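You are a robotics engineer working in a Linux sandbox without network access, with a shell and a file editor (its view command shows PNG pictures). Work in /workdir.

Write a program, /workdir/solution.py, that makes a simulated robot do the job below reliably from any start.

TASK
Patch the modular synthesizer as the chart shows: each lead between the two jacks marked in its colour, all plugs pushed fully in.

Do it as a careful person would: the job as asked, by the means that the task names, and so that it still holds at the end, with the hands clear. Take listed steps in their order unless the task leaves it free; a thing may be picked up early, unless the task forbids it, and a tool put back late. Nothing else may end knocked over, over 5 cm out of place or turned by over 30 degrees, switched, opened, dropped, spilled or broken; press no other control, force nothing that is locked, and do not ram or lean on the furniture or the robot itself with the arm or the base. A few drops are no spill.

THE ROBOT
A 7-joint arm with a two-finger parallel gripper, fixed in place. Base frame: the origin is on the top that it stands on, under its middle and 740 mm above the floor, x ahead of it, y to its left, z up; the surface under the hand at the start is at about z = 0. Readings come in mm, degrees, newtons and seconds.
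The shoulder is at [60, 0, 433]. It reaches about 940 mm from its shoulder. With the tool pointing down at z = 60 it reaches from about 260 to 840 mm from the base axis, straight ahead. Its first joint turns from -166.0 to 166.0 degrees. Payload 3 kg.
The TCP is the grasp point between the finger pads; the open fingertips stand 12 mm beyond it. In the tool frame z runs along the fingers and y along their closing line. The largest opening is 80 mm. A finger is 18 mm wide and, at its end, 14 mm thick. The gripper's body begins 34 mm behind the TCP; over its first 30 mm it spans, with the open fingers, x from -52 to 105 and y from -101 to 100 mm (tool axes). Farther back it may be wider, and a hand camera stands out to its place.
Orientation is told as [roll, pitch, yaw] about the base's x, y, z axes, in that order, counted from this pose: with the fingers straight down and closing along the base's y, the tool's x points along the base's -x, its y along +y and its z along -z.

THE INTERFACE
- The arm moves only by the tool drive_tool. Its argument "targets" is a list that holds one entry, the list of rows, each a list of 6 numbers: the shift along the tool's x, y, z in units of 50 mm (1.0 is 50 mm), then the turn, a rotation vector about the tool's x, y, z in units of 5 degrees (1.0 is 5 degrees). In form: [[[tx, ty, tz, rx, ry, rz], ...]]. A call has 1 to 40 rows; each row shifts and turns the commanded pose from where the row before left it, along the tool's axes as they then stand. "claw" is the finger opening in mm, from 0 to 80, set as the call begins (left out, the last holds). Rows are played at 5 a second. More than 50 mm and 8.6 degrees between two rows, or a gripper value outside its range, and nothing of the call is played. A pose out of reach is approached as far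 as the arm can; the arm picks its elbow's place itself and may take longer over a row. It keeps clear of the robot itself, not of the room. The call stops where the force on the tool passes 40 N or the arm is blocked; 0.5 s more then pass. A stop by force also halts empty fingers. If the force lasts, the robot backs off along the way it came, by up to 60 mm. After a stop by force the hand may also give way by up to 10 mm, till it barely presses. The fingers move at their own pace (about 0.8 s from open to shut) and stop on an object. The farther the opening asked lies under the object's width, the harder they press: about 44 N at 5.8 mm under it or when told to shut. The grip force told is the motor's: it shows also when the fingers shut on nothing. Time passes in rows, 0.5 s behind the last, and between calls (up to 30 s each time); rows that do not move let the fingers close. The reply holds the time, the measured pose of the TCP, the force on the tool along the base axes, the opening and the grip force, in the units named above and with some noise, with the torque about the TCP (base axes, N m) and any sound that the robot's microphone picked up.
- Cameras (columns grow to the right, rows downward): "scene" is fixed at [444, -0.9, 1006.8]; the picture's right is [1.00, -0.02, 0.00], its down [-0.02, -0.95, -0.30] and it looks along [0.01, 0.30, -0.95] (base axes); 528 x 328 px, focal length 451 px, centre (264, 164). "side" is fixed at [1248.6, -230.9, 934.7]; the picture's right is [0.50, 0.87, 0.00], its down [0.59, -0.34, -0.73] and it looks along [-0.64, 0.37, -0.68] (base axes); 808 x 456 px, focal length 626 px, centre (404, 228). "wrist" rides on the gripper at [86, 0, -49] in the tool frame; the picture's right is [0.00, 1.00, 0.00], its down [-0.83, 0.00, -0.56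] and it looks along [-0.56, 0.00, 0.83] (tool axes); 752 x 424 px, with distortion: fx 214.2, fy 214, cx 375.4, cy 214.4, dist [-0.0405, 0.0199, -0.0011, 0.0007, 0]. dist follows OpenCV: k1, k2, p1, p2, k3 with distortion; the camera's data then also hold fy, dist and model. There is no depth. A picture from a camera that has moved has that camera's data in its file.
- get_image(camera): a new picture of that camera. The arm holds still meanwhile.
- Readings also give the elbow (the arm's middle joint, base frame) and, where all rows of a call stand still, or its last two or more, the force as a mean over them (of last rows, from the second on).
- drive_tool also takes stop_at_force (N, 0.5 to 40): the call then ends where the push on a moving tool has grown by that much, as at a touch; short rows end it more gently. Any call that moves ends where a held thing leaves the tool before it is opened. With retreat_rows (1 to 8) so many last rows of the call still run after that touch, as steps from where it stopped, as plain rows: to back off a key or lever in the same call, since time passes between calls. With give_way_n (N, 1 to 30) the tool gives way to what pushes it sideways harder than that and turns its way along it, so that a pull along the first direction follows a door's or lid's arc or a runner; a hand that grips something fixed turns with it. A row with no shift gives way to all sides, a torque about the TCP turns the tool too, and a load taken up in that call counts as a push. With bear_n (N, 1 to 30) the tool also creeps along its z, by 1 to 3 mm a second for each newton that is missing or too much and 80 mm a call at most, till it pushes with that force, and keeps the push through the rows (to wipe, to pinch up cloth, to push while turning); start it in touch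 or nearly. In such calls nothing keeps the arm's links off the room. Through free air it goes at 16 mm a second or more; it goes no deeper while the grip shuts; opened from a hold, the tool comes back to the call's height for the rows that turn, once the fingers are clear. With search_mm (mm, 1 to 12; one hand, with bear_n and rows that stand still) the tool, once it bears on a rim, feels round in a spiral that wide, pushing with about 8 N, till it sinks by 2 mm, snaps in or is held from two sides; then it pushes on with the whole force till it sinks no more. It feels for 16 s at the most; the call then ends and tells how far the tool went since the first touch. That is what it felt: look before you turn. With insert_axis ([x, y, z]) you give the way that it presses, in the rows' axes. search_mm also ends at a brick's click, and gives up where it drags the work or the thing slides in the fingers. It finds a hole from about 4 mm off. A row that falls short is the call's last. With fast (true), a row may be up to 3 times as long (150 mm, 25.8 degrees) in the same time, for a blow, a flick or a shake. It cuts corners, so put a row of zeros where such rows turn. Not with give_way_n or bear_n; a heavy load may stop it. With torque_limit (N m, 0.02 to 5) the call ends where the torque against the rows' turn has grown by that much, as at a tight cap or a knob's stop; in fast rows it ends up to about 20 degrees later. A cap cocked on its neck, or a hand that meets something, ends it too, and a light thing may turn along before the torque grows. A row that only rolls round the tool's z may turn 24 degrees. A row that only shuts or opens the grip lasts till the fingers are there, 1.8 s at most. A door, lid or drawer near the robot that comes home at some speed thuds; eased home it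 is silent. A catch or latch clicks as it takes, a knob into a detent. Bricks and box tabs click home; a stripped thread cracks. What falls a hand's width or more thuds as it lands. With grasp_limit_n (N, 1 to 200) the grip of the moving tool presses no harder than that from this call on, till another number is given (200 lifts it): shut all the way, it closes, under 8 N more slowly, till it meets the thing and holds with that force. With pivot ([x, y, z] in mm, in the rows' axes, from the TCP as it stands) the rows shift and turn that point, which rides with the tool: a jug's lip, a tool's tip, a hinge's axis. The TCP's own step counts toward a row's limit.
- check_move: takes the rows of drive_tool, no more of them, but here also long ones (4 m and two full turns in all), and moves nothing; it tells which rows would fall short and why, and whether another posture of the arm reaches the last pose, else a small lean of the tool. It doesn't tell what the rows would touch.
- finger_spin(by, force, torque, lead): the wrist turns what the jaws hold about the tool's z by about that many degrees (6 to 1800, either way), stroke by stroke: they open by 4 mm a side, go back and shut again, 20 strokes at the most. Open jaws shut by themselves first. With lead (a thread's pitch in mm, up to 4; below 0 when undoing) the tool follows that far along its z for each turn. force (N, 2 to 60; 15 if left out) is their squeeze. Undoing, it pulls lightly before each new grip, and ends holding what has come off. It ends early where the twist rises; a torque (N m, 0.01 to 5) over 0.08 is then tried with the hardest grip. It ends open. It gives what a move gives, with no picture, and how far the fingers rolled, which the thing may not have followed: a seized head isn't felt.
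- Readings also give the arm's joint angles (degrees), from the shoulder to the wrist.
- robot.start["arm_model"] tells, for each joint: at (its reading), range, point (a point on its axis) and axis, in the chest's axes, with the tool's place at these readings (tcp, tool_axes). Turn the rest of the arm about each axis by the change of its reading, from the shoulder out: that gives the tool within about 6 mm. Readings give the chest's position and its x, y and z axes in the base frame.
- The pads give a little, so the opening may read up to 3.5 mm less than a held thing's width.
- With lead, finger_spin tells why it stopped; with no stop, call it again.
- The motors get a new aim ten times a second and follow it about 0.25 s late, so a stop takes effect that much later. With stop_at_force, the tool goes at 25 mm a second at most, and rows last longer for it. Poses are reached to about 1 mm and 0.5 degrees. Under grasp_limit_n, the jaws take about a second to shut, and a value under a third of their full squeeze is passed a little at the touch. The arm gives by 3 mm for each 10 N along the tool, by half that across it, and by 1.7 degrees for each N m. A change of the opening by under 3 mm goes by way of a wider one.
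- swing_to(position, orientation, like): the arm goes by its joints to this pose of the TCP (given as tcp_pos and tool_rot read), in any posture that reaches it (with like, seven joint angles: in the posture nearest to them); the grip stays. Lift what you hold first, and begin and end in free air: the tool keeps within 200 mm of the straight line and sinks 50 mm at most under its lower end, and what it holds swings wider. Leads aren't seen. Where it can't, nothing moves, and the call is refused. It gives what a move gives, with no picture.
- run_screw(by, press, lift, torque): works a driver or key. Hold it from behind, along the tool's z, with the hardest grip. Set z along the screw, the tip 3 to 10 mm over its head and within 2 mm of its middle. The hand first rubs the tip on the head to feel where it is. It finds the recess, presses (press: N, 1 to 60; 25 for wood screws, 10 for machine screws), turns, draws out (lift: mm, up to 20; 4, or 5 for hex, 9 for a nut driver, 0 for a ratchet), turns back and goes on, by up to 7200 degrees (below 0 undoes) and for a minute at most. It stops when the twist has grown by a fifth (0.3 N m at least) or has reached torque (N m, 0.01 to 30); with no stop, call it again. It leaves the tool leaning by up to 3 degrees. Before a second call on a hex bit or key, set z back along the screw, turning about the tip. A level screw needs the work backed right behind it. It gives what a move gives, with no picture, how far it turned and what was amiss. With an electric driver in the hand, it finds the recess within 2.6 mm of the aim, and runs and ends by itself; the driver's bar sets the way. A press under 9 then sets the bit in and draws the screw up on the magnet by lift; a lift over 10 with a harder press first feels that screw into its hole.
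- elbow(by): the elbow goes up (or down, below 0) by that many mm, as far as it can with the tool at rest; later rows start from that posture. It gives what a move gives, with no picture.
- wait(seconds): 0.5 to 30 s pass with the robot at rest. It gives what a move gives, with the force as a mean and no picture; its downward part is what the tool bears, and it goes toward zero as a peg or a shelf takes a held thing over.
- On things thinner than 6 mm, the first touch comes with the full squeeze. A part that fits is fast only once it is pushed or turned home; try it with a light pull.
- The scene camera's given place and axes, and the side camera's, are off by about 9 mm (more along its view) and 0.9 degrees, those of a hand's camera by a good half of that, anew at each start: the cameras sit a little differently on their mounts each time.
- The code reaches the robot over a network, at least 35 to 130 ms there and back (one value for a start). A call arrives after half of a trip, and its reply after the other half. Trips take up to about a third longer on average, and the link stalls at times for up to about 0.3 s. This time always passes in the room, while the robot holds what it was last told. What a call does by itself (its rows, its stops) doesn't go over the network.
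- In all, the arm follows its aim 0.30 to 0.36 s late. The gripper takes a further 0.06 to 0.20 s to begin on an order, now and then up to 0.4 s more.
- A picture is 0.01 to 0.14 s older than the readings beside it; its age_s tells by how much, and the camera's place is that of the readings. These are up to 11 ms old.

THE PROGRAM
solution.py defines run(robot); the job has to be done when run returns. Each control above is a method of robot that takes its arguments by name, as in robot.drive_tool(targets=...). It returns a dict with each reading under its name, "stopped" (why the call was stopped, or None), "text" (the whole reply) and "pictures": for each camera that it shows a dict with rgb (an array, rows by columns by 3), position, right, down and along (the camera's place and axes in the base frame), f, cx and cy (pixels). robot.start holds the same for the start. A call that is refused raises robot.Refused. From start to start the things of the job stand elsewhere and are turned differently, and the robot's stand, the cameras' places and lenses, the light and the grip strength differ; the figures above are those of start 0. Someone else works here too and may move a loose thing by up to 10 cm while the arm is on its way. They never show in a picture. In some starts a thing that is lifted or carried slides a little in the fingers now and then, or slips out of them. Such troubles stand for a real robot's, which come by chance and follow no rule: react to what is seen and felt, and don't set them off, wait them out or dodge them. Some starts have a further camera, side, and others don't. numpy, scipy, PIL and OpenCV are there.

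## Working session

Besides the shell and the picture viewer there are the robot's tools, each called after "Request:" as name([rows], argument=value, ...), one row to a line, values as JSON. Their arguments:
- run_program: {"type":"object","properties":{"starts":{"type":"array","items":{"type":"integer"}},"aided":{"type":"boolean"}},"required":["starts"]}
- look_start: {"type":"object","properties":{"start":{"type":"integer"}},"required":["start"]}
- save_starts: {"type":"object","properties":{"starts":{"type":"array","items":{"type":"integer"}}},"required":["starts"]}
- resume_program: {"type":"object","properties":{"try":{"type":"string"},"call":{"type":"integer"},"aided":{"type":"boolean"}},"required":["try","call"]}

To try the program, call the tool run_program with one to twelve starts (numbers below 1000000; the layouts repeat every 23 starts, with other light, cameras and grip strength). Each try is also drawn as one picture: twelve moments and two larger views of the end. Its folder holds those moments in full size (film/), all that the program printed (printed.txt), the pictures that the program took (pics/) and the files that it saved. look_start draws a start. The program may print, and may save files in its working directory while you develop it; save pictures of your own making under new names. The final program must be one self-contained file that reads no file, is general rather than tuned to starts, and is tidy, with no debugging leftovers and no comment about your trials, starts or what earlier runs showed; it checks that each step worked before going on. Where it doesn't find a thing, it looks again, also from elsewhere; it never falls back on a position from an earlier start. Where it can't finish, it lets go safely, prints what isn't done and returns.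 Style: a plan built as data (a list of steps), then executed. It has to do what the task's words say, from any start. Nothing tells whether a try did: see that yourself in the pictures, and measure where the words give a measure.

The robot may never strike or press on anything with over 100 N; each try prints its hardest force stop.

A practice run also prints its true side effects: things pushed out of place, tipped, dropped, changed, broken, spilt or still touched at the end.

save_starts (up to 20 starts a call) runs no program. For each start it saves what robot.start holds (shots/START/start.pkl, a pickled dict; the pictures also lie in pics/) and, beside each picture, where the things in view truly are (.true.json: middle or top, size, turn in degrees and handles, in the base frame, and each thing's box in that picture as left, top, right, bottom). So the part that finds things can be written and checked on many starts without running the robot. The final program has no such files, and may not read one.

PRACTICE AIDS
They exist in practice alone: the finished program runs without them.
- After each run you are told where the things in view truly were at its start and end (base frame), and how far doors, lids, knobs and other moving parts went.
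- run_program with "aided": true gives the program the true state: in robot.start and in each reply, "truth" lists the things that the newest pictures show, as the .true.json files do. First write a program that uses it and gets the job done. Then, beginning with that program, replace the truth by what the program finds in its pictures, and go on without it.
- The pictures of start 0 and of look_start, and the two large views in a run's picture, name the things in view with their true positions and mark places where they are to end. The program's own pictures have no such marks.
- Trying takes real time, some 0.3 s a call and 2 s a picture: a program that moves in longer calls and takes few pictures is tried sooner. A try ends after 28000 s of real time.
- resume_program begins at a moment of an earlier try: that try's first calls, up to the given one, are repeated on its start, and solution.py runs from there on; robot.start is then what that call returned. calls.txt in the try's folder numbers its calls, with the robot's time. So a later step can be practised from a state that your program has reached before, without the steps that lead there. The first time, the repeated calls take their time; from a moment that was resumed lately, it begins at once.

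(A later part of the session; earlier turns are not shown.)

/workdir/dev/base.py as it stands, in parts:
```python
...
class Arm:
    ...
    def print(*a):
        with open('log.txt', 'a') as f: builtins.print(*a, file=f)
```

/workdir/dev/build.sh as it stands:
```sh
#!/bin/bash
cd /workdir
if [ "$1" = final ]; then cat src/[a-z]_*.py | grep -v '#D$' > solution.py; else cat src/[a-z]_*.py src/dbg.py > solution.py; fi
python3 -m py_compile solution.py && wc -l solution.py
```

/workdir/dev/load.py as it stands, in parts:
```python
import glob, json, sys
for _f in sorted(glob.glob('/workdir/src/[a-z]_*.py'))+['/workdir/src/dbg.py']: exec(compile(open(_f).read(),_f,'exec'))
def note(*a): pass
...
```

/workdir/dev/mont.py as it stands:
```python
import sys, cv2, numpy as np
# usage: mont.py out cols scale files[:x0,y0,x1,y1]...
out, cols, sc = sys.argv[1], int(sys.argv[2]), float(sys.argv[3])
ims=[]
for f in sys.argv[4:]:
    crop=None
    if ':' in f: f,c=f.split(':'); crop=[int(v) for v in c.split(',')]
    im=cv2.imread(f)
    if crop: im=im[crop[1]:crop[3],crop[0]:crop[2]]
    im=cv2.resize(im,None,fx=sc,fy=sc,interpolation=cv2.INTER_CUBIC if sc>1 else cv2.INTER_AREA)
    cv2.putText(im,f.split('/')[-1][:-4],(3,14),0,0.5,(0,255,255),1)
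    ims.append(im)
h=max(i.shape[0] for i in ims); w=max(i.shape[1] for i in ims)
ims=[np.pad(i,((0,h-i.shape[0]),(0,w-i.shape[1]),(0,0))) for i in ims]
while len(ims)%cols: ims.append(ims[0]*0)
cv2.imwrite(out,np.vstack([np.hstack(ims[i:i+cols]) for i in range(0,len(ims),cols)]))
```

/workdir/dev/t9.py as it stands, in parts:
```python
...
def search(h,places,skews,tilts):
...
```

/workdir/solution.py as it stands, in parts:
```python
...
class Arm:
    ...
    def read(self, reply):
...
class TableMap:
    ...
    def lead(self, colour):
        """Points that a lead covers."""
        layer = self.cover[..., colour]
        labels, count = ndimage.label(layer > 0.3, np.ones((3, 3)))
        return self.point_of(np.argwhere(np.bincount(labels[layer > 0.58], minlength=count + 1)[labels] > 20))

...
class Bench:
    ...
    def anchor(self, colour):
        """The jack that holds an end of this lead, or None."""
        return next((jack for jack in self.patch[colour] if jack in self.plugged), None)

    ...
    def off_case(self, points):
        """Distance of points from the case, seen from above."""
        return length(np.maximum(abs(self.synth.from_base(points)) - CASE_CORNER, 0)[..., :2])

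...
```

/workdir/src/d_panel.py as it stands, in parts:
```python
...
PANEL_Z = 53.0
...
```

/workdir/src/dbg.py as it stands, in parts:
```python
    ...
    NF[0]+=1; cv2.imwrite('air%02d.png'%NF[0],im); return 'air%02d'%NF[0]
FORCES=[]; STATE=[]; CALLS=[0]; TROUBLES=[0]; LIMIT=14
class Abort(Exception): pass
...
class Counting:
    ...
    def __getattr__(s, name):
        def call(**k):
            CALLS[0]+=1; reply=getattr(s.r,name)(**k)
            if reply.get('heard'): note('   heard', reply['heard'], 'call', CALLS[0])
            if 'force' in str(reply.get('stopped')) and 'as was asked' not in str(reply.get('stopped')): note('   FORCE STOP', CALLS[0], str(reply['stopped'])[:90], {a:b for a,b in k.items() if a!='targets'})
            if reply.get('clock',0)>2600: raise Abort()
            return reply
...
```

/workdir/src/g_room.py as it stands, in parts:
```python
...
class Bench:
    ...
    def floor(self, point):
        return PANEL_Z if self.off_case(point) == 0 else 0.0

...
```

View /workdir/v/a.png

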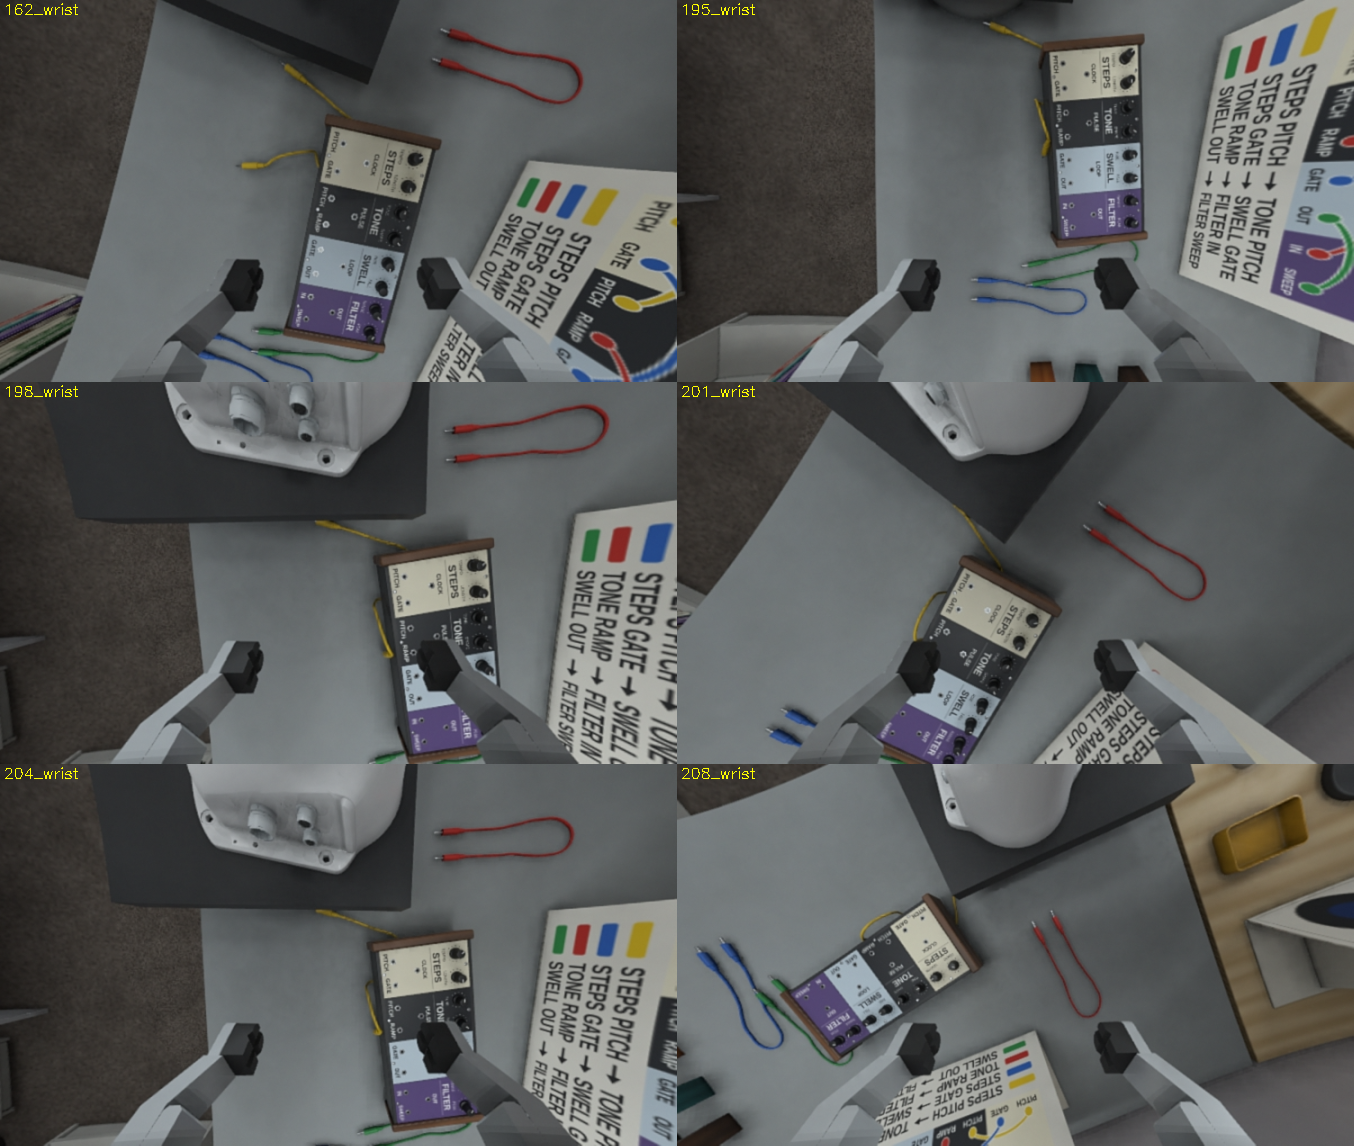

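```bash
cd /workdir && grep -n -A16 'def grasp_aloft' src/l_job.py | cut -c1-220; grep -n -A16 'def persist' src/l_job.py | cut -c1-200; cat > /tmp/S.py <<'EOF'
import glob
def S(a,b):
    fs=[f for f in glob.glob('/workdir/src/[a-z]_*.py') if a in open(f).read()]
    assert len(fs)==1,(a,fs)
    t=open(fs[0]).read(); assert t.count(a)==1,a
    open(fs[0],'w').write(t.replace(a,b))
EOF
cp /tmp/S.py dev/S.py; cp solution.py old/final10_run041.py; cp -r src old/src10
python3 - <<'EOF'
exec(open('/workdir/dev/S.py').read())
S("if bench.anchor(colour) is None and sum(bench.off_case(bench.table.lead(colour)) == 0) < 150 and plugs:",
  "if len(plugs) == 2 and sum(bench.off_case(bench.table.lead(colour)) == 0) < 150:")
EOF
sed -i 's/LIMIT=14/LIMIT=4/; s/>2600: raise/>620: raise/' src/dbg.py; dev/build.sh; cat dev/lg.sh
```

```text
109:    def grasp_aloft(self, colour, plugs):
110-        """A grasp on a lead whose loose end lies on the case or hangs from it, clear of other cords."""
111-        def is_apart(place):
112-            return length((others - place[0])[others[:, 2] > place[0][2] - 12, :2]).min(initial=np.inf) > 13
113-
114-        bench = self.bench
115-        if bench.anchor(colour) is None and sum(bench.off_case(bench.table.lead(colour)) == 0) < 150 and plugs:
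116-            return None
117-        cords = self.eyes.trace_cords(bench.synth.to_base((0, -60, 0)))
118-        others = np.vstack(cords[:colour] + cords[colour + 1:])
119-        places = list(filter(is_apart, places_on(plugs) + bench.places_aloft(cords, colour)))
120-        note('  ALOFT', draw3(self.bench, cords, [p[0] for p in places]))  #D
121-        return self.hand.any_grasp(colour, places, litter=np.inf)
122-
123-    def rearrange(self, colour, plugs):
124-        """Does the simplest thing that gets a lead to lie better."""
125-        hand, anchor = self.hand, self.bench.anchor(colour)
45:    def persist(self, colour, attempt, times):
46-        """Repeats an attempt on a lead until it returns True."""
47-        reason = "it keeps lying badly"
48-        for _ in range(times):
49-            try:
50-                if attempt(self.find_plugs(colour)):
51-                    return
52-            except Trouble as trouble:
53-                troubled(self, trouble)  #D
54-                reason = str(trouble)
55-                self.let_go()
56-                self.eyes.check_synth()
57-        raise Trouble(reason)
58-
59-    def is_caught(self, colour):
60-        return self.bench.catch(colour, self.hand.pose.at) is not None
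61-
2176 solution.py
#!/bin/bash
# brief log
grep -v 'est-true\|taken at.*width [789]\|in hand: match 0.[89]\|in hand: match 1\|peck 0.0 0.0.*depth \([789]\|10\)\|push.*snap\|gap/match\|^  local\|^  spot\|^  track\|^  untw\|^   ->\|^== plug\|^  side\|^patch\|^calib\|^== [cfrm][ieh]\|^== [pts][aeh]\|^== free' /workdir/runs/$1/log.txt | sed -E 's/\[(-?[0-9.]+, ){6}-?[0-9.]+\]//; s/ +/ /g; s/, /,/g; s/ litter 6//; s/call=/c/; s/\. / /g' | cut -c1-${2:-130}
```

Request:
resume_program(try="041_start202", call=154, aided=false)

```text
start 202: the program ran to its end; ended at 560 s after 191 calls; force stops 0; side effects: none; picture: runs/042_start202/film.png
truly, at the start (base frame, mm): yellow patch lead middle [171.0, -187.0, 2.0]; yellow plug middle [67.0, -135.0, 5.0], turned 73.0 degrees; yellow plug middle [55.0, -173.0, 5.0], turned 73.0 degrees; blue patch lead middle [154.0, -597.0, 2.0]; blue plug middle [39.0, -566.0, 5.0], turned 91.0 degrees; blue plug middle [40.0, -606.0, 5.0], turned 91.0 degrees; red patch lead middle [357.0, -1.0, 2.0]; red plug middle [240.0, 7.0, 5.0], turned 96.0 degrees; red plug middle [244.0, -32.0, 5.0], turned 96.0 degrees; green patch lead middle [247.0, -515.0, 2.0]; green plug middle [131.0, -527.0, 5.0], turned 106.0 degrees; green plug middle [142.0, -566.0, 5.0], turned 106.0 degrees; patch chart middle [510.0, -326.0, 133.0], turned -91.0 degrees
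truly, at the end (base frame, mm): yellow patch lead middle [138.0, -211.0, 15.0]; yellow plug middle [39.0, -123.0, 5.0], turned 74.0 degrees; yellow plug middle [132.0, -321.0, 22.0], turned -39.0 degrees; blue patch lead middle [154.0, -597.0, 2.0]; blue plug middle [39.0, -566.0, 5.0], turned 91.0 degrees; blue plug middle [40.0, -606.0, 5.0], turned 91.0 degrees; red patch lead middle [357.0, -1.0, 2.0]; red plug middle [240.0, 7.0, 5.0], turned 96.0 degrees; red plug middle [244.0, -32.0, 5.0], turned 96.0 degrees; green patch lead middle [247.0, -515.0, 2.0]; green plug middle [131.0, -527.0, 5.0], turned 106.0 degrees; green plug middle [142.0, -566.0, 5.0], turned 106.0 degrees; teal block middle [252.0, -760.0, 45.0], turned -91.0 degrees; brown block middle [342.0, -760.0, 60.0], turned -86.0 degrees; modular synthesizer middle [208.0, -313.0, 34.0], turned -81.0 degrees; orange block middle [162.0, -760.0, 30.0], turned -85.0 degrees
```

```bash
cd /workdir; dev/lg.sh 042_start202; python3 dev/mont.py v/a.png 2 1 runs/042_start202/map01.png runs/042_start202/air02.png
```

```text
 full survey
yellow open [0,2] [([-215,-147,8],-19,4)] t=318 c54 map01
 ALOFT air02
 TROUBLE the lead cannot be taken anywhere t=342 c74
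yellow open [0,2] [([-15,-72,8],99,4)] t=384 c85 map03
 ALOFT air04
 TROUBLE the lead cannot be taken anywhere t=402 c103
 full survey
yellow open [0,2] [([-215,-147,9],-19,5)] t=462 c129 map05
 ALOFT air06
 TROUBLE the lead cannot be taken anywhere t=481 c147
 full survey
yellow open [0,2] [([-216,-147,9],-20,4)] t=540 c173 map07
 ALOFT air08
 TROUBLE the lead cannot be taken anywhere t=560 c191
ABORTED
END [] t=560 c191 cpu 193
```

View /workdir/v/a.png

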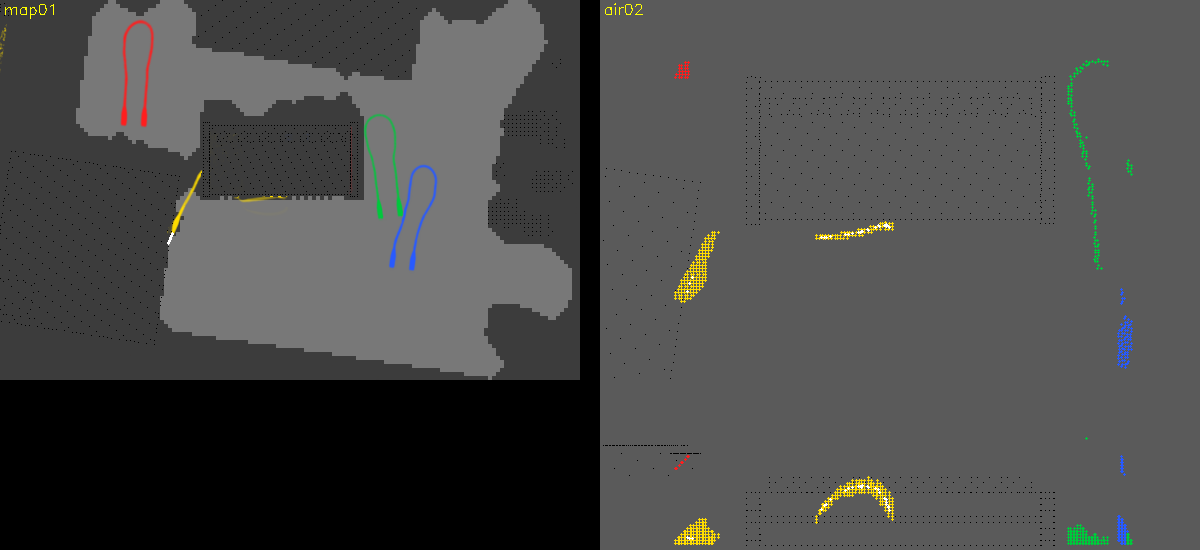

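```bash
cd /workdir && python3 - <<'EOF'
exec(open('/workdir/dev/S.py').read())
S("""    def floor(self, point):
        return PANEL_Z if self.off_case(point) == 0 else 0.0""",
'''    def floor(self, point):
        """Height of what the fingers meet when they come down from this point."""
        return PANEL_Z if self.off_case(point) <= (15 if point[2] > PANEL_Z + 3 else 0) else 0.0''')
EOF
dev/build.sh; grep -n 'floor(' src/[a-z]_*.py | cut -c1-170
```

```text
2177 solution.py
src/g_room.py:65:    def floor(self, point):
src/h_hand.py:131:        poses = [*grasp.approach, grasp.pose.shifted(5 * UP * bool(self.bench.floor(grasp.pose.at))), *further]
src/h_hand.py:141:        if abs(plug.pitch) < 10 and point[2] - self.bench.floor(point) < 11:
src/h_hand.py:142:            floor = max(point[2] - BODY_RADIUS, self.bench.floor(point))
src/h_hand.py:156:                pose = fingertips_at(point - off_centre, max(self.bench.floor(point), point[2] - 12),
src/h_hand.py:170:        raised = pose.at[2] - fingertips_at(pose.at, self.bench.floor(pose.at), 0, pose.tilt).at[2]
src/h_hand.py:201:        self.go(replace(pose, at=fingertips_at(pose.at, self.bench.floor(pose.at) + 1, 0, pose.tilt).at), 3,
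src/i_eyes.py:152:        for rough in sorted(bench.table.plugs(colour), key=lambda plug: bench.floor(plug.behind(12))):
src/i_eyes.py:153:            floor = bench.floor(rough.behind(12))
src/i_eyes.py:170:            if plugs and not bench.floor(plugs[0].behind(12)):
```

Request:
resume_program(try="041_start202", call=154, aided=false)

```text
start 202: the program ran to its end; ended at 621 s after 200 calls; force stops 0; side effects: none; picture: runs/043_start202/film.png
truly, at the start (base frame, mm): yellow patch lead middle [171.0, -187.0, 2.0]; yellow plug middle [67.0, -135.0, 5.0], turned 73.0 degrees; yellow plug middle [55.0, -173.0, 5.0], turned 73.0 degrees; blue patch lead middle [154.0, -597.0, 2.0]; blue plug middle [39.0, -566.0, 5.0], turned 91.0 degrees; blue plug middle [40.0, -606.0, 5.0], turned 91.0 degrees; red patch lead middle [357.0, -1.0, 2.0]; red plug middle [240.0, 7.0, 5.0], turned 96.0 degrees; red plug middle [244.0, -32.0, 5.0], turned 96.0 degrees; green patch lead middle [247.0, -515.0, 2.0]; green plug middle [131.0, -527.0, 5.0], turned 106.0 degrees; green plug middle [142.0, -566.0, 5.0], turned 106.0 degrees; patch chart middle [510.0, -326.0, 133.0], turned -91.0 degrees
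truly, at the end (base frame, mm): yellow patch lead middle [84.0, -299.0, 55.0]; yellow plug middle [108.0, -227.0, 63.0], turned -80.0 degrees; yellow plug middle [-61.0, -285.0, 5.0], turned 94.0 degrees; blue patch lead middle [154.0, -597.0, 2.0]; blue plug middle [39.0, -566.0, 5.0], turned 91.0 degrees; blue plug middle [40.0, -606.0, 5.0], turned 91.0 degrees; red patch lead middle [357.0, -1.0, 2.0]; red plug middle [240.0, 7.0, 5.0], turned 96.0 degrees; red plug middle [244.0, -32.0, 5.0], turned 96.0 degrees; green patch lead middle [247.0, -515.0, 2.0]; green plug middle [131.0, -527.0, 5.0], turned 106.0 degrees; green plug middle [142.0, -566.0, 5.0], turned 106.0 degrees; modular synthesizer middle [191.0, -328.0, 34.0], turned -71.0 degrees
```

Request:
run_program(starts=[202,225,248], aided=true)

```text
start 202: the program ran to its end; ended at 620 s after 380 calls; force stops 0; side effects: patch yellow b is still touched; picture: runs/044_start202/film.png
truly, at the start (base frame, mm): yellow patch lead middle [171.0, -187.0, 2.0]; yellow plug middle [67.0, -135.0, 5.0], turned 73.0 degrees; yellow plug middle [55.0, -173.0, 5.0], turned 73.0 degrees; blue patch lead middle [154.0, -597.0, 2.0]; blue plug middle [39.0, -566.0, 5.0], turned 91.0 degrees; blue plug middle [40.0, -606.0, 5.0], turned 91.0 degrees; red patch lead middle [357.0, -1.0, 2.0]; red plug middle [240.0, 7.0, 5.0], turned 96.0 degrees; red plug middle [244.0, -32.0, 5.0], turned 96.0 degrees; green patch lead middle [247.0, -515.0, 2.0]; green plug middle [131.0, -527.0, 5.0], turned 106.0 degrees; green plug middle [142.0, -566.0, 5.0], turned 106.0 degrees; patch chart middle [510.0, -326.0, 133.0], turned -91.0 degrees
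truly, at the end (base frame, mm): yellow patch lead middle [134.0, -289.0, 67.0]; yellow plug middle [132.0, -212.0, 77.0], turned -111.0 degrees; blue patch lead middle [154.0, -597.0, 2.0]; blue plug middle [39.0, -566.0, 5.0], turned 91.0 degrees; blue plug middle [40.0, -606.0, 5.0], turned 91.0 degrees; red patch lead middle [357.0, -1.0, 2.0]; red plug middle [240.0, 7.0, 5.0], turned 96.0 degrees; green patch lead middle [247.0, -515.0, 2.0]; green plug middle [131.0, -527.0, 5.0], turned 106.0 degrees; green plug middle [142.0, -566.0, 5.0], turned 106.0 degrees; modular synthesizer middle [204.0, -321.0, 34.0], turned -78.0 degrees; patch chart middle [510.0, -326.0, 133.0], turned -91.0 degrees

start 225: the program ran to its end; ended at 623 s after 357 calls; force stops 0; side effects: none; picture: runs/044_start225/film.png
truly, at the start (base frame, mm): yellow patch lead middle [171.0, -187.0, 2.0]; yellow plug middle [67.0, -135.0, 5.0], turned 73.0 degrees; yellow plug middle [55.0, -173.0, 5.0], turned 73.0 degrees; blue patch lead middle [154.0, -597.0, 2.0]; blue plug middle [39.0, -566.0, 5.0], turned 91.0 degrees; blue plug middle [40.0, -606.0, 5.0], turned 91.0 degrees; red patch lead middle [357.0, -1.0, 2.0]; red plug middle [240.0, 7.0, 5.0], turned 96.0 degrees; red plug middle [244.0, -32.0, 5.0], turned 96.0 degrees; green patch lead middle [247.0, -515.0, 2.0]; green plug middle [131.0, -527.0, 5.0], turned 106.0 degrees; green plug middle [142.0, -566.0, 5.0], turned 106.0 degrees; patch chart middle [510.0, -326.0, 133.0], turned -91.0 degrees; modular synthesizer middle [221.0, -304.0, 34.0], turned -89.0 degrees
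truly, at the end (base frame, mm): yellow patch lead middle [128.0, -295.0, 52.0]; yellow plug middle [178.0, -177.0, 63.0], turned -38.0 degrees; yellow plug middle [2.0, -417.0, 5.0], turned 170.0 degrees; blue patch lead middle [245.0, -268.0, 85.0]; blue plug middle [177.0, -317.0, 63.0], turned -109.0 degrees; blue plug middle [178.0, -212.0, 63.0], turned 100.0 degrees; red patch lead middle [357.0, -1.0, 2.0]; red plug middle [240.0, 7.0, 5.0], turned 96.0 degrees; red plug middle [244.0, -32.0, 5.0], turned 96.0 degrees; green patch lead middle [248.0, -514.0, 2.0]; green plug middle [131.0, -527.0, 5.0], turned 106.0 degrees; green plug middle [144.0, -566.0, 5.0], turned 108.0 degrees; modular synthesizer middle [223.0, -300.0, 34.0], turned -91.0 degrees; orange block middle [162.0, -760.0, 30.0], turned -85.0 degrees; teal block middle [252.0, -760.0, 45.0], turned -91.0 degrees

start 248: the program ran to its end; ended at 620 s after 358 calls; force stops 0; side effects: patch green a is still touched; picture: runs/044_start248/film.png
truly, at the start (base frame, mm): yellow patch lead middle [171.0, -188.0, 2.0]; yellow plug middle [66.0, -135.0, 5.0], turned 73.0 degrees; yellow plug middle [55.0, -173.0, 5.0], turned 73.0 degrees; blue patch lead middle [154.0, -597.0, 2.0]; blue plug middle [39.0, -566.0, 5.0], turned 91.0 degrees; blue plug middle [39.0, -606.0, 5.0], turned 91.0 degrees; red patch lead middle [357.0, -2.0, 2.0]; red plug middle [240.0, 7.0, 5.0], turned 96.0 degrees; red plug middle [244.0, -32.0, 5.0], turned 96.0 degrees; green patch lead middle [247.0, -515.0, 2.0]; green plug middle [130.0, -527.0, 5.0], turned 106.0 degrees; green plug middle [141.0, -566.0, 5.0], turned 106.0 degrees; modular synthesizer middle [221.0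, -304.0, 34.0], turned -89.0 degrees; patch chart middle [510.0, -327.0, 133.0], turned -91.0 degrees; teal block middle [252.0, -760.0, 45.0], turned -91.0 degrees; brown block middle [342.0, -760.0, 60.0], turned -86.0 degrees
truly, at the end (base frame, mm): yellow patch lead middle [198.0, -263.0, 122.0]; yellow plug middle [127.0, -206.0, 63.0], turned 53.0 degrees; yellow plug middle [142.0, -274.0, 63.0], turned 73.0 degrees; blue patch lead middle [214.0, -281.0, 125.0]; blue plug middle [158.0, -343.0, 63.0], turned -88.0 degrees; blue plug middle [135.0, -240.0, 63.0], turned 102.0 degrees; red patch lead middle [357.0, -2.0, 2.0]; red plug middle [240.0, 7.0, 5.0], turned 96.0 degrees; red plug middle [244.0, -32.0, 5.0], turned 96.0 degrees; green patch lead middle [31.0, -298.0, 67.0]; green plug middle [-2.0, -342.0, 137.0], turned 104.0 degrees; green plug middle [-90.0, -316.0, 5.0], turned -69.0 degrees; modular synthesizer middle [199.0, -315.0, 34.0], turned -77.0 degrees
```

```bash
cd /workdir; for r in 043_start202 044_start202 044_start225 044_start248; do echo "## $r"; dev/lg.sh $r 190 | head -34; done
```

```text
## 043_start202
 full survey
yellow open [0,2] [([-215,-147,8],-20,4)] t=318 c54 map01
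 ALOFT air02
 grasp yellow plug [-23 -76 56.] turn 0 tilt 0 litter inf
 taken at [ 0.2 1.1 -0.4] z 64.9 width 2.4
 pull at [-28 -75 -0.] from z 144,-190 45 past 0
 TROUBLE the cord jams under the case t=377 c87
 forces 143:8/3.3 145:3/1.1 145:3/1.1
yellow open [0,2] [([15,-64,7],147,0)] t=394 c98 map03
 grasp yellow plug [ -5 -96 7.] turn 20 tilt 35
 pull at [ 17 -76 -0.] from z 96,104 55 past 0
 pull at [-57 -75 0.] from z 162,0 55 past 0
 synth moved [-16.8 -14.2 10.5] 0.96
 forces 95:1 96:1 116:1 151:2 184:7/3.2 126:0 221:8/2.6 162:0 161:0 161:0 186:0 222:0 255:8/0.6 198:0 297:9/0.8 236:1 332:10/1.0 272:0 366:4/0.2 307:1 401:6/1.7 343:1 435:9/1.2 379:1 476:0
yellow open [0,2] [([-146,-217,5],-88,0),([241,-349,5],110,0)] t=537 c151 map04
== put the synthesizer back
order [0,2,1,4,5,7,3,6]
yellow open [0,2] [([-146,-217,5],-87,0),([241,-349,5],111,0)] t=544 c157 map05
 heard snap call 189
yellow open [2] [([-124,-234,3],-15,0)] t=614 c197 map06
 leaning skew -9 44.0
ABORTED
END [0] t=614 c200 cpu 20
## 044_start202
yellow open [0,2] [([-138,-171,6],-18,0),([-176,-159,6],-18,0)] t=49 c39 map01
 RAKE [-159 -179 15.] -8 49 -93.61269427232071
 raked 27.895255270482274 stopped in row 10: the force on the tool changed by as much as was asked; the commanded pose now lies on the row's line,as far along as the tool got [-0.4 0.7 0.8]
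yellow open [0,2] [([-176,-159,7],-18,0),([-128,-174,7],-10,0)] t=106 c70 map02
 RAKE [-151 -175 15.] -8 40 -101.61269427232071
 raked 80.46821866480488 stopped in row 23: the force on the tool changed by as much as was asked; the commanded pose now lies on the row's line,as far along as the tool got [-1 -0.3 0.5]
yellow open [0,2] [([-176,-159,7],-18,0),([-59,-179,3],15,0)] t=147 c95 map03
 grasp yellow plug [ -69 -144 4.] turn 180 tilt 18
 taken at [-0.1 0.4 0.1] z 14.6 width 6.0
 pull at [-87 -74 0.] from z 93,91 45 past 0
 heard thud call 105
 TROUBLE the cord did not come out from under the case (stopped in row 9: the held thing left the tool; the commanded pose is now the measured one) t=169 c105
 synth moved [-19.8 -9.1 9 ] 0.72
 forces 95:1
yellow open [0,2] [([-212,-123,6],-22,-2),([-31,-161,6],-7,-7)] t=181 c117 map04
 grasp yellow plug [ -27 -125 11.] turn 0 tilt 0
 taken at [0.2 0.1 0.3] z 12.6 width 6.5
 pull at [-86 -75 -0.] from z 93,-85 45 past 0
 synth moved [-11.9 -9.2 7.6] 0.91
 forces 93:0 93:2 122:6/1.0 94:0 157:7/1.0 119:0 193:7/0.8 153:1 228:8/0.7 188:1 263:8/0.7 223:0 298:8/0.8 259:0 334:2 368:4/1.0 327:0 400:10/0.7 366:0 437:0 477:0
yellow open [0,2] [([-160,-232,5],-104,0),([209,-329,4],36,0)] t=302 c165 map05
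== put the synthesizer back
 PUSH [ 72.4 -234.7 26 ] 73.61152999526979
 SWEEP 0 35 30 50.53909406704085 [0 0 0.6] stopped in row 18: the force on the tool changed by as much as was asked; the commanded pose now lies on the row's line,as far along as the tool go
 synth moved [15.1 1.7 -6.1] 0.74
order [0,2,1,4,5,7,3,6]
yellow open [0,2] [([242,-320,3],42,0),([-136,-263,6],-98,0)] t=330 c187 map06
 SWING refused [ 113.2 -332.8 158.7] it found no way there; nothing moved
 SWING refused [ 115.8 -349.3 158.4] it found no way there; nothing moved
 TROUBLE the hand cannot get at the jack t=364 c230
 no way False [ 115.4 -349.3 183.5] 200 0 [ -64.9 -446.3 300 ] 200 0 
 SWING refused [ 118.5 -369.1 183.5] it found no way there; nothing moved
 SWING refused [ 121.8 -388 183.3] it found no way there; nothing moved
 no way False [ 121.8 -387.7 183.2] 200 0 [ -64.9 -446.3 300 ] 200 0 
## 044_start225
yellow open [0,2] [([-138,-172,4],-18,0),([-176,-160,4],-18,0)] t=49 c39 map01
 RAKE [-155 -176 15.] -8 49 -93.35315230400124
 raked 22.69313909676186 stopped in row 8: the force on the tool changed by as much as was asked; the commanded pose now lies on the row's line,as far along as the tool got [-0.1 0.4 -0.2]
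yellow open [0,2] [([-130,-174,4],-12,0),([-176,-159,4],-18,0)] t=92 c63 map02
 RAKE [-146 -167 15.] -8 40 -109.35315230400124
 raked 30.719511165734588 stopped in row 10: the force on the tool changed by as much as was asked; the commanded pose now lies on the row's line,as far along as the tool got [-0.5 0 -0.4]
yellow open [0,2] [([-104,-178,4],3,0),([-176,-160,4],-18,0)] t=123 c84 map03
 grasp yellow plug [-107 -141 5.] turn 215 tilt 35
 taken at [ 0.7 -0.1 -0.2] z 15.1 width 5.6
 pull at [-102 -74 0.] from z 94,70 45 past 0
 TROUBLE the cord did not come out from under the case (stopped in row 7: the held thing left the tool; the commanded pose is now the measured one) t=147 c95
 synth moved [-9.3 -3.4 4 ] 0.71
 forces 95:0 93:0
yellow open [0,2] [([-189,-136,4],-14,0),([-63,-161,5],87,-7)] t=158 c107 map04
 grasp yellow plug [ -78 -160 8.] turn 160 tilt 46
 pull at [-96 -74 0.] from z 94,0 45 past 0
 synth moved [11.1 7.6 -5.9] 0.65
 forces 96:1 93:2 113:5/1.9 95:0 147:6/0.8 111:0 188:7/0.3 148:0 223:8/0.2 184:0 256:8/0.8 221:0 293:8/0.6 253:1 333:11/0.5 294:1 368:5/0.9 329:0 403:0 439:0 479:0
yellow open [0,2] [([-34,-319,5],-66,0),([324,-261,4],142,0)] t=283 c155 map05
== put the synthesizer back
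order [0,1,4,2,5,7,3,6]
yellow open [0,2] [([-33,-319,6],-66,0),([324,-262,3],141,-2)] t=289 c161 map06
 heard snap call 195
blue open [1,4] [([307,-190,6],1,0),([267,-190,6],1,0)] t=358 c204 map07
 peck 0.0 0.0 [ 0.3 -0.1 0.3] depth 0.6 [ 0.6 -0.5 0.9]
 peck -1.8 0.0 [0.5 0.6 0.2] depth 7.9 [ 0.4 -0.3 3.8]
 heard snap call 242
blue open [4] [([70,-144,6],27,-11)] t=431 c251 map08
 grasp blue plug [ 64 -131 9.] turn 180 tilt 18
blue open [4] [([94,-274,5],21,0)] t=469 c271 map09
 peck 0.0 0.0 [-0.7 -0.5 -0 ] depth 1.5 [0.6 1 0.6]
 peck -1.8 0.0 [ 0.2 0.5 -0.6] depth 1.2 [-0.1 -0.2 0 ]
 peck 1.8 0.0 [-0.3 0.2 0.3] depth 0.4 [ 1.2 -0.5 1.4]
 peck 3.6 0.0 [ 0.1 -0.4 0.7] depth 0.1 [-0.2 -0.1 1 ]
## 044_start248
yellow open [0,2] [([-138,-171,5],-18,0),([-176,-158,6],-18,0)] t=48 c39 map01
 RAKE [-155 -176 15.] -8 49 -93.43509478679931
 raked 20.064944460375028 stopped in row 8: the force on the tool changed by as much as was asked; the commanded pose now lies on the row's line,as far along as the tool got [-1.4 2.3 5 ]
yellow open [0,2] [([-176,-159,4],-18,0),([-131,-174,4],-12,0)] t=92 c63 map02
 RAKE [-146 -167 15.] -8 40 -109.43509478679931
 raked 101.11204967511283 None [0.6 0.3 0.1]
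yellow open [0,2] [([-57,-166,6],36,0),([-176,-159,5],-17,0)] t=126 c81 map03
 grasp yellow plug [ -79 -136 7.] turn 180 tilt 35
 taken at [ 0.9 -0.2 -0.2] z 15.1 width 5.2
 pull at [-103 -74 0.] from z 94,71 45 past 0
 TROUBLE the cord did not come out from under the case (stopped in row 6: the held thing left the tool; the commanded pose is now the measured one) t=149 c92
 synth moved [-12.1 -5.5 5.6] 0.67
 forces 96:1 93:1
yellow open [0,2] [([-196,-134,4],-15,0),([5,-125,6],41,-12)] t=160 c104 map04
 grasp yellow plug [-18 -98 14.] turn 160 tilt 46
 pull at [-98 -74 0.] from z 95,74 45 past 0
 pull at [-92 -75 0.] from z 150,0 35 past 0
 synth moved [-9.6 -5.5 5.8] 0.67
 forces 97:1 94:4/1.6 95:0 113:7/2.4 96:0 150:6/1.7 109:0 189:7/1.7 150:0 170:0 211:8/1.7 170:0 247:9/1.5 204:0 286:9/1.3 245:0 321:1 359:5/1.0 322:1 395:10/0.5 358:1 433:0 476:0
yellow open [0,2] [([-87,-219,5],-119,0),([288,-281,4],131,0)] t=292 c155 map05
== put the synthesizer back
order [0,2,1,4,5,7,3,6]
yellow open [0,2] [([-87,-218,5],-119,0),([289,-281,3],130,0)] t=299 c161 map06
 heard snap call 191
yellow open [2] [([-88,-216,6],-7,-6)] t=361 c200 map07
 heard snap call 228
blue open [1,4] [([246,-229,6],-12,-3),([206,-221,5],-13,-2)] t=419 c237 map08
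 heard snap call 273
blue open [4] [([18,-237,5],4,0)] t=490 c282 map09
 leaning skew -27 40.0
 leaning skew -27 40.0
 heard snap call 307
green open [5,7] [([233,-119,6],6,0),([192,-123,8],3,0)] t=542 c316 map10
 grasp green plug [ 232 -105 7.] turn 0 tilt 0
```

```bash
cd /workdir && python3 - <<'EOF'
import glob,re
rows=[]
for f in sorted(glob.glob('runs/0[234]*/log.txt')):
    if int(f.split('/')[1][:3])<24: continue
    L=open(f).read().splitlines()
    for i,l in enumerate(L):
        if l.startswith('  grasp'):
            blk=[]
            for m in L[i+1:]:
                if ' open [' in m: break
                blk.append(m)
            b='\n'.join(blk)
            if 'pull at' not in b: continue
            w=re.search(r'width ([\d.]+)',b); g=re.search(r'grasp \w+ (\w+).*turn (-?\d+) tilt (-?\d+)',l)
            fz=re.search(r'forces (.*)',b); F=[int(x.split(':')[1].split('/')[0]) for x in fz.group(1).split()] if fz else []
            p=re.search(r'from z (\d+), (-?\d+) (-?\d+)',b)
            slip='left the tool' in b
            if slip or max(F,default=0)>=6:
                rows.append((g.group(1),abs(int(g.group(3))),float(w.group(1)) if w else 0,int(g.group(2)),int(g.group(3)),p and p.group(3),max(F,default=0),'SLIP' if slip else '',f.split('/')[1].replace('start','')))
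for r in sorted(rows): print(r[0],'w',r[2],'turn',r[3],'tilt',r[4],'->',r[5],'F',r[6],r[7],r[8])
EOF
```

```text
cord w 1.1 turn 20 tilt 18 -> 55 F 6  028_62
cord w 1.4 turn 0 tilt 46 -> 55 F 7  024_16
plug w 2.4 turn 0 tilt 0 -> 45 F 8  043_202
plug w 5.0 turn 0 tilt 0 -> 45 F 7  037_107
plug w 5.1 turn 0 tilt 0 -> 45 F 10  025_36
plug w 5.1 turn 0 tilt 0 -> 45 F 10  037_103
plug w 5.1 turn 0 tilt 0 -> 45 F 10  037_111
plug w 5.2 turn 0 tilt 0 -> 45 F 7  028_72
plug w 5.2 turn 0 tilt 0 -> 45 F 7  040_116
plug w 5.2 turn 0 tilt 0 -> 45 F 10  026_54
plug w 5.3 turn 0 tilt 0 -> 45 F 7  035_85
plug w 5.3 turn 0 tilt 0 -> 45 F 8  026_53
plug w 5.3 turn 0 tilt 0 -> 45 F 9  026_51
plug w 5.3 turn 0 tilt 0 -> 45 F 10  040_121
plug w 5.3 turn 0 tilt 0 -> 45 F 11  025_13
plug w 5.4 turn 0 tilt 0 -> 45 F 7  026_49
plug w 5.4 turn 0 tilt 0 -> 45 F 8  026_47
plug w 5.4 turn 0 tilt 0 -> 45 F 8  029_70
plug w 5.5 turn 0 tilt 0 -> 45 F 6  026_46
plug w 5.5 turn 0 tilt 0 -> 45 F 7  040_122
plug w 5.5 turn 0 tilt 0 -> 45 F 10  035_74
plug w 5.6 turn 0 tilt 0 -> 45 F 7  029_72
plug w 5.6 turn 0 tilt 0 -> 45 F 7  035_69
plug w 5.6 turn 0 tilt 0 -> 45 F 7  040_117
plug w 5.6 turn 0 tilt 0 -> 45 F 9  040_120
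plug w 5.6 turn 0 tilt 0 -> 45 F 10  035_77
plug w 5.7 turn 0 tilt 0 -> 45 F 6  040_115
plug w 5.7 turn 0 tilt 0 -> 45 F 7  029_69
plug w 5.7 turn 0 tilt 0 -> 45 F 7  029_76
plug w 5.7 turn 0 tilt 0 -> 45 F 7  035_71
plug w 5.7 turn 0 tilt 0 -> 45 F 9  025_11
plug w 5.7 turn 0 tilt 0 -> 45 F 10  025_29
plug w 5.7 turn 0 tilt 0 -> 45 F 10  029_63
plug w 5.7 turn 0 tilt 0 -> 45 F 10  035_86
plug w 5.7 turn 0 tilt 0 -> 45 F 10  037_100
plug w 5.8 turn 0 tilt 0 -> 35 F 8  024_38
plug w 5.8 turn 0 tilt 0 -> 45 F 8  026_48
plug w 5.8 turn 0 tilt 0 -> 45 F 10  026_57
plug w 5.8 turn 0 tilt 0 -> 45 F 10  037_105
plug w 5.9 turn 0 tilt 0 -> 45 F 10  040_132
plug w 6.0 turn 0 tilt 0 -> 45 F 7  028_61
plug w 6.0 turn 0 tilt 0 -> 45 F 9  035_75
plug w 6.1 turn 0 tilt 0 -> 45 F 7  040_118
plug w 6.1 turn 0 tilt 0 -> 45 F 9  026_52
plug w 6.1 turn 0 tilt 0 -> 45 F 10  028_65
plug w 6.2 turn 0 tilt 0 -> 35 F 8  024_31
plug w 6.2 turn 0 tilt 0 -> 35 F 10  024_5
plug w 6.2 turn 0 tilt 0 -> 45 F 11  028_63
plug w 6.3 turn 0 tilt 0 -> -1 F 10 SLIP 024_29
plug w 6.5 turn 0 tilt 0 -> -0 F 9  024_29
plug w 6.5 turn 0 tilt 0 -> 35 F 10  024_42
plug w 6.5 turn 0 tilt 0 -> 45 F 10  044_202
plug w 7.9 turn 0 tilt 0 -> 45 F 7  040_113
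plug w 8.1 turn 0 tilt 0 -> 45 F 7  028_66
plug w 8.1 turn 0 tilt 0 -> 55 F 7  037_108
plug w 8.2 turn 0 tilt 0 -> 45 F 7  040_112
plug w 8.3 turn 0 tilt 0 -> 45 F 7  028_67
plug w 8.4 turn 0 tilt 0 -> 45 F 7  035_89
plug w 8.6 turn 0 tilt 0 -> 35 F 10  024_13
plug w 2.4 turn 0 tilt 18 -> 55 F 10  028_59
plug w 2.4 turn 0 tilt 18 -> 55 F 10  029_59
plug w 5.1 turn 180 tilt 18 -> 45 F 4 SLIP 035_64
plug w 6.0 turn 180 tilt 18 -> 45 F 1 SLIP 044_202
plug w 7.8 turn 0 tilt 18 -> 18 F 1 SLIP 024_13
plug w 7.8 turn 0 tilt 18 -> 55 F 1 SLIP 040_112
plug w 7.9 turn 0 tilt 18 -> 55 F 0 SLIP 035_89
plug w 8.1 turn 0 tilt 18 -> 35 F 9 SLIP 024_13
plug w 8.3 turn 0 tilt 18 -> 55 F 8 SLIP 037_105
plug w 8.5 turn 180 tilt 18 -> 45 F 11  029_64
plug w 4.1 turn 180 tilt 35 -> 45 F 0 SLIP 037_110
plug w 5.0 turn 200 tilt 35 -> 45 F 3 SLIP 029_64
plug w 5.2 turn 180 tilt 35 -> 45 F 1 SLIP 044_248
plug w 5.6 turn 215 tilt 35 -> 45 F 0 SLIP 044_225
plug w 8.4 turn 200 tilt 35 -> 55 F 8  035_85
plug w 8.5 turn 145 tilt 35 -> 35 F 4 SLIP 035_64
plug w 8.7 turn 20 tilt 35 -> 55 F 10  043_202
plug w 9.4 turn -20 tilt 35 -> 55 F 10  035_64
plug w 1.9 turn 215 tilt 46 -> 45 F 9  035_87
plug w 1.9 turn 228 tilt 46 -> 55 F 11  024_41
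plug w 2.0 turn 228 tilt 46 -> 45 F 10  025_18
plug w 4.7 turn 200 tilt 46 -> 55 F 1 SLIP 024_18
plug w 7.9 turn 180 tilt 46 -> 55 F 3 SLIP 037_108
plug w 8.0 turn 0 tilt 46 -> 35 F 12  024_18
plug w 8.0 turn 160 tilt 46 -> 45 F 10  044_248
plug w 8.0 turn 180 tilt 46 -> 45 F 8  028_64
plug w 8.1 turn 180 tilt 46 -> 55 F 2 SLIP 035_85
plug w 8.7 turn 180 tilt 46 -> 45 F 9  037_110
plug w 8.9 turn 160 tilt 46 -> 45 F 11  044_225
```

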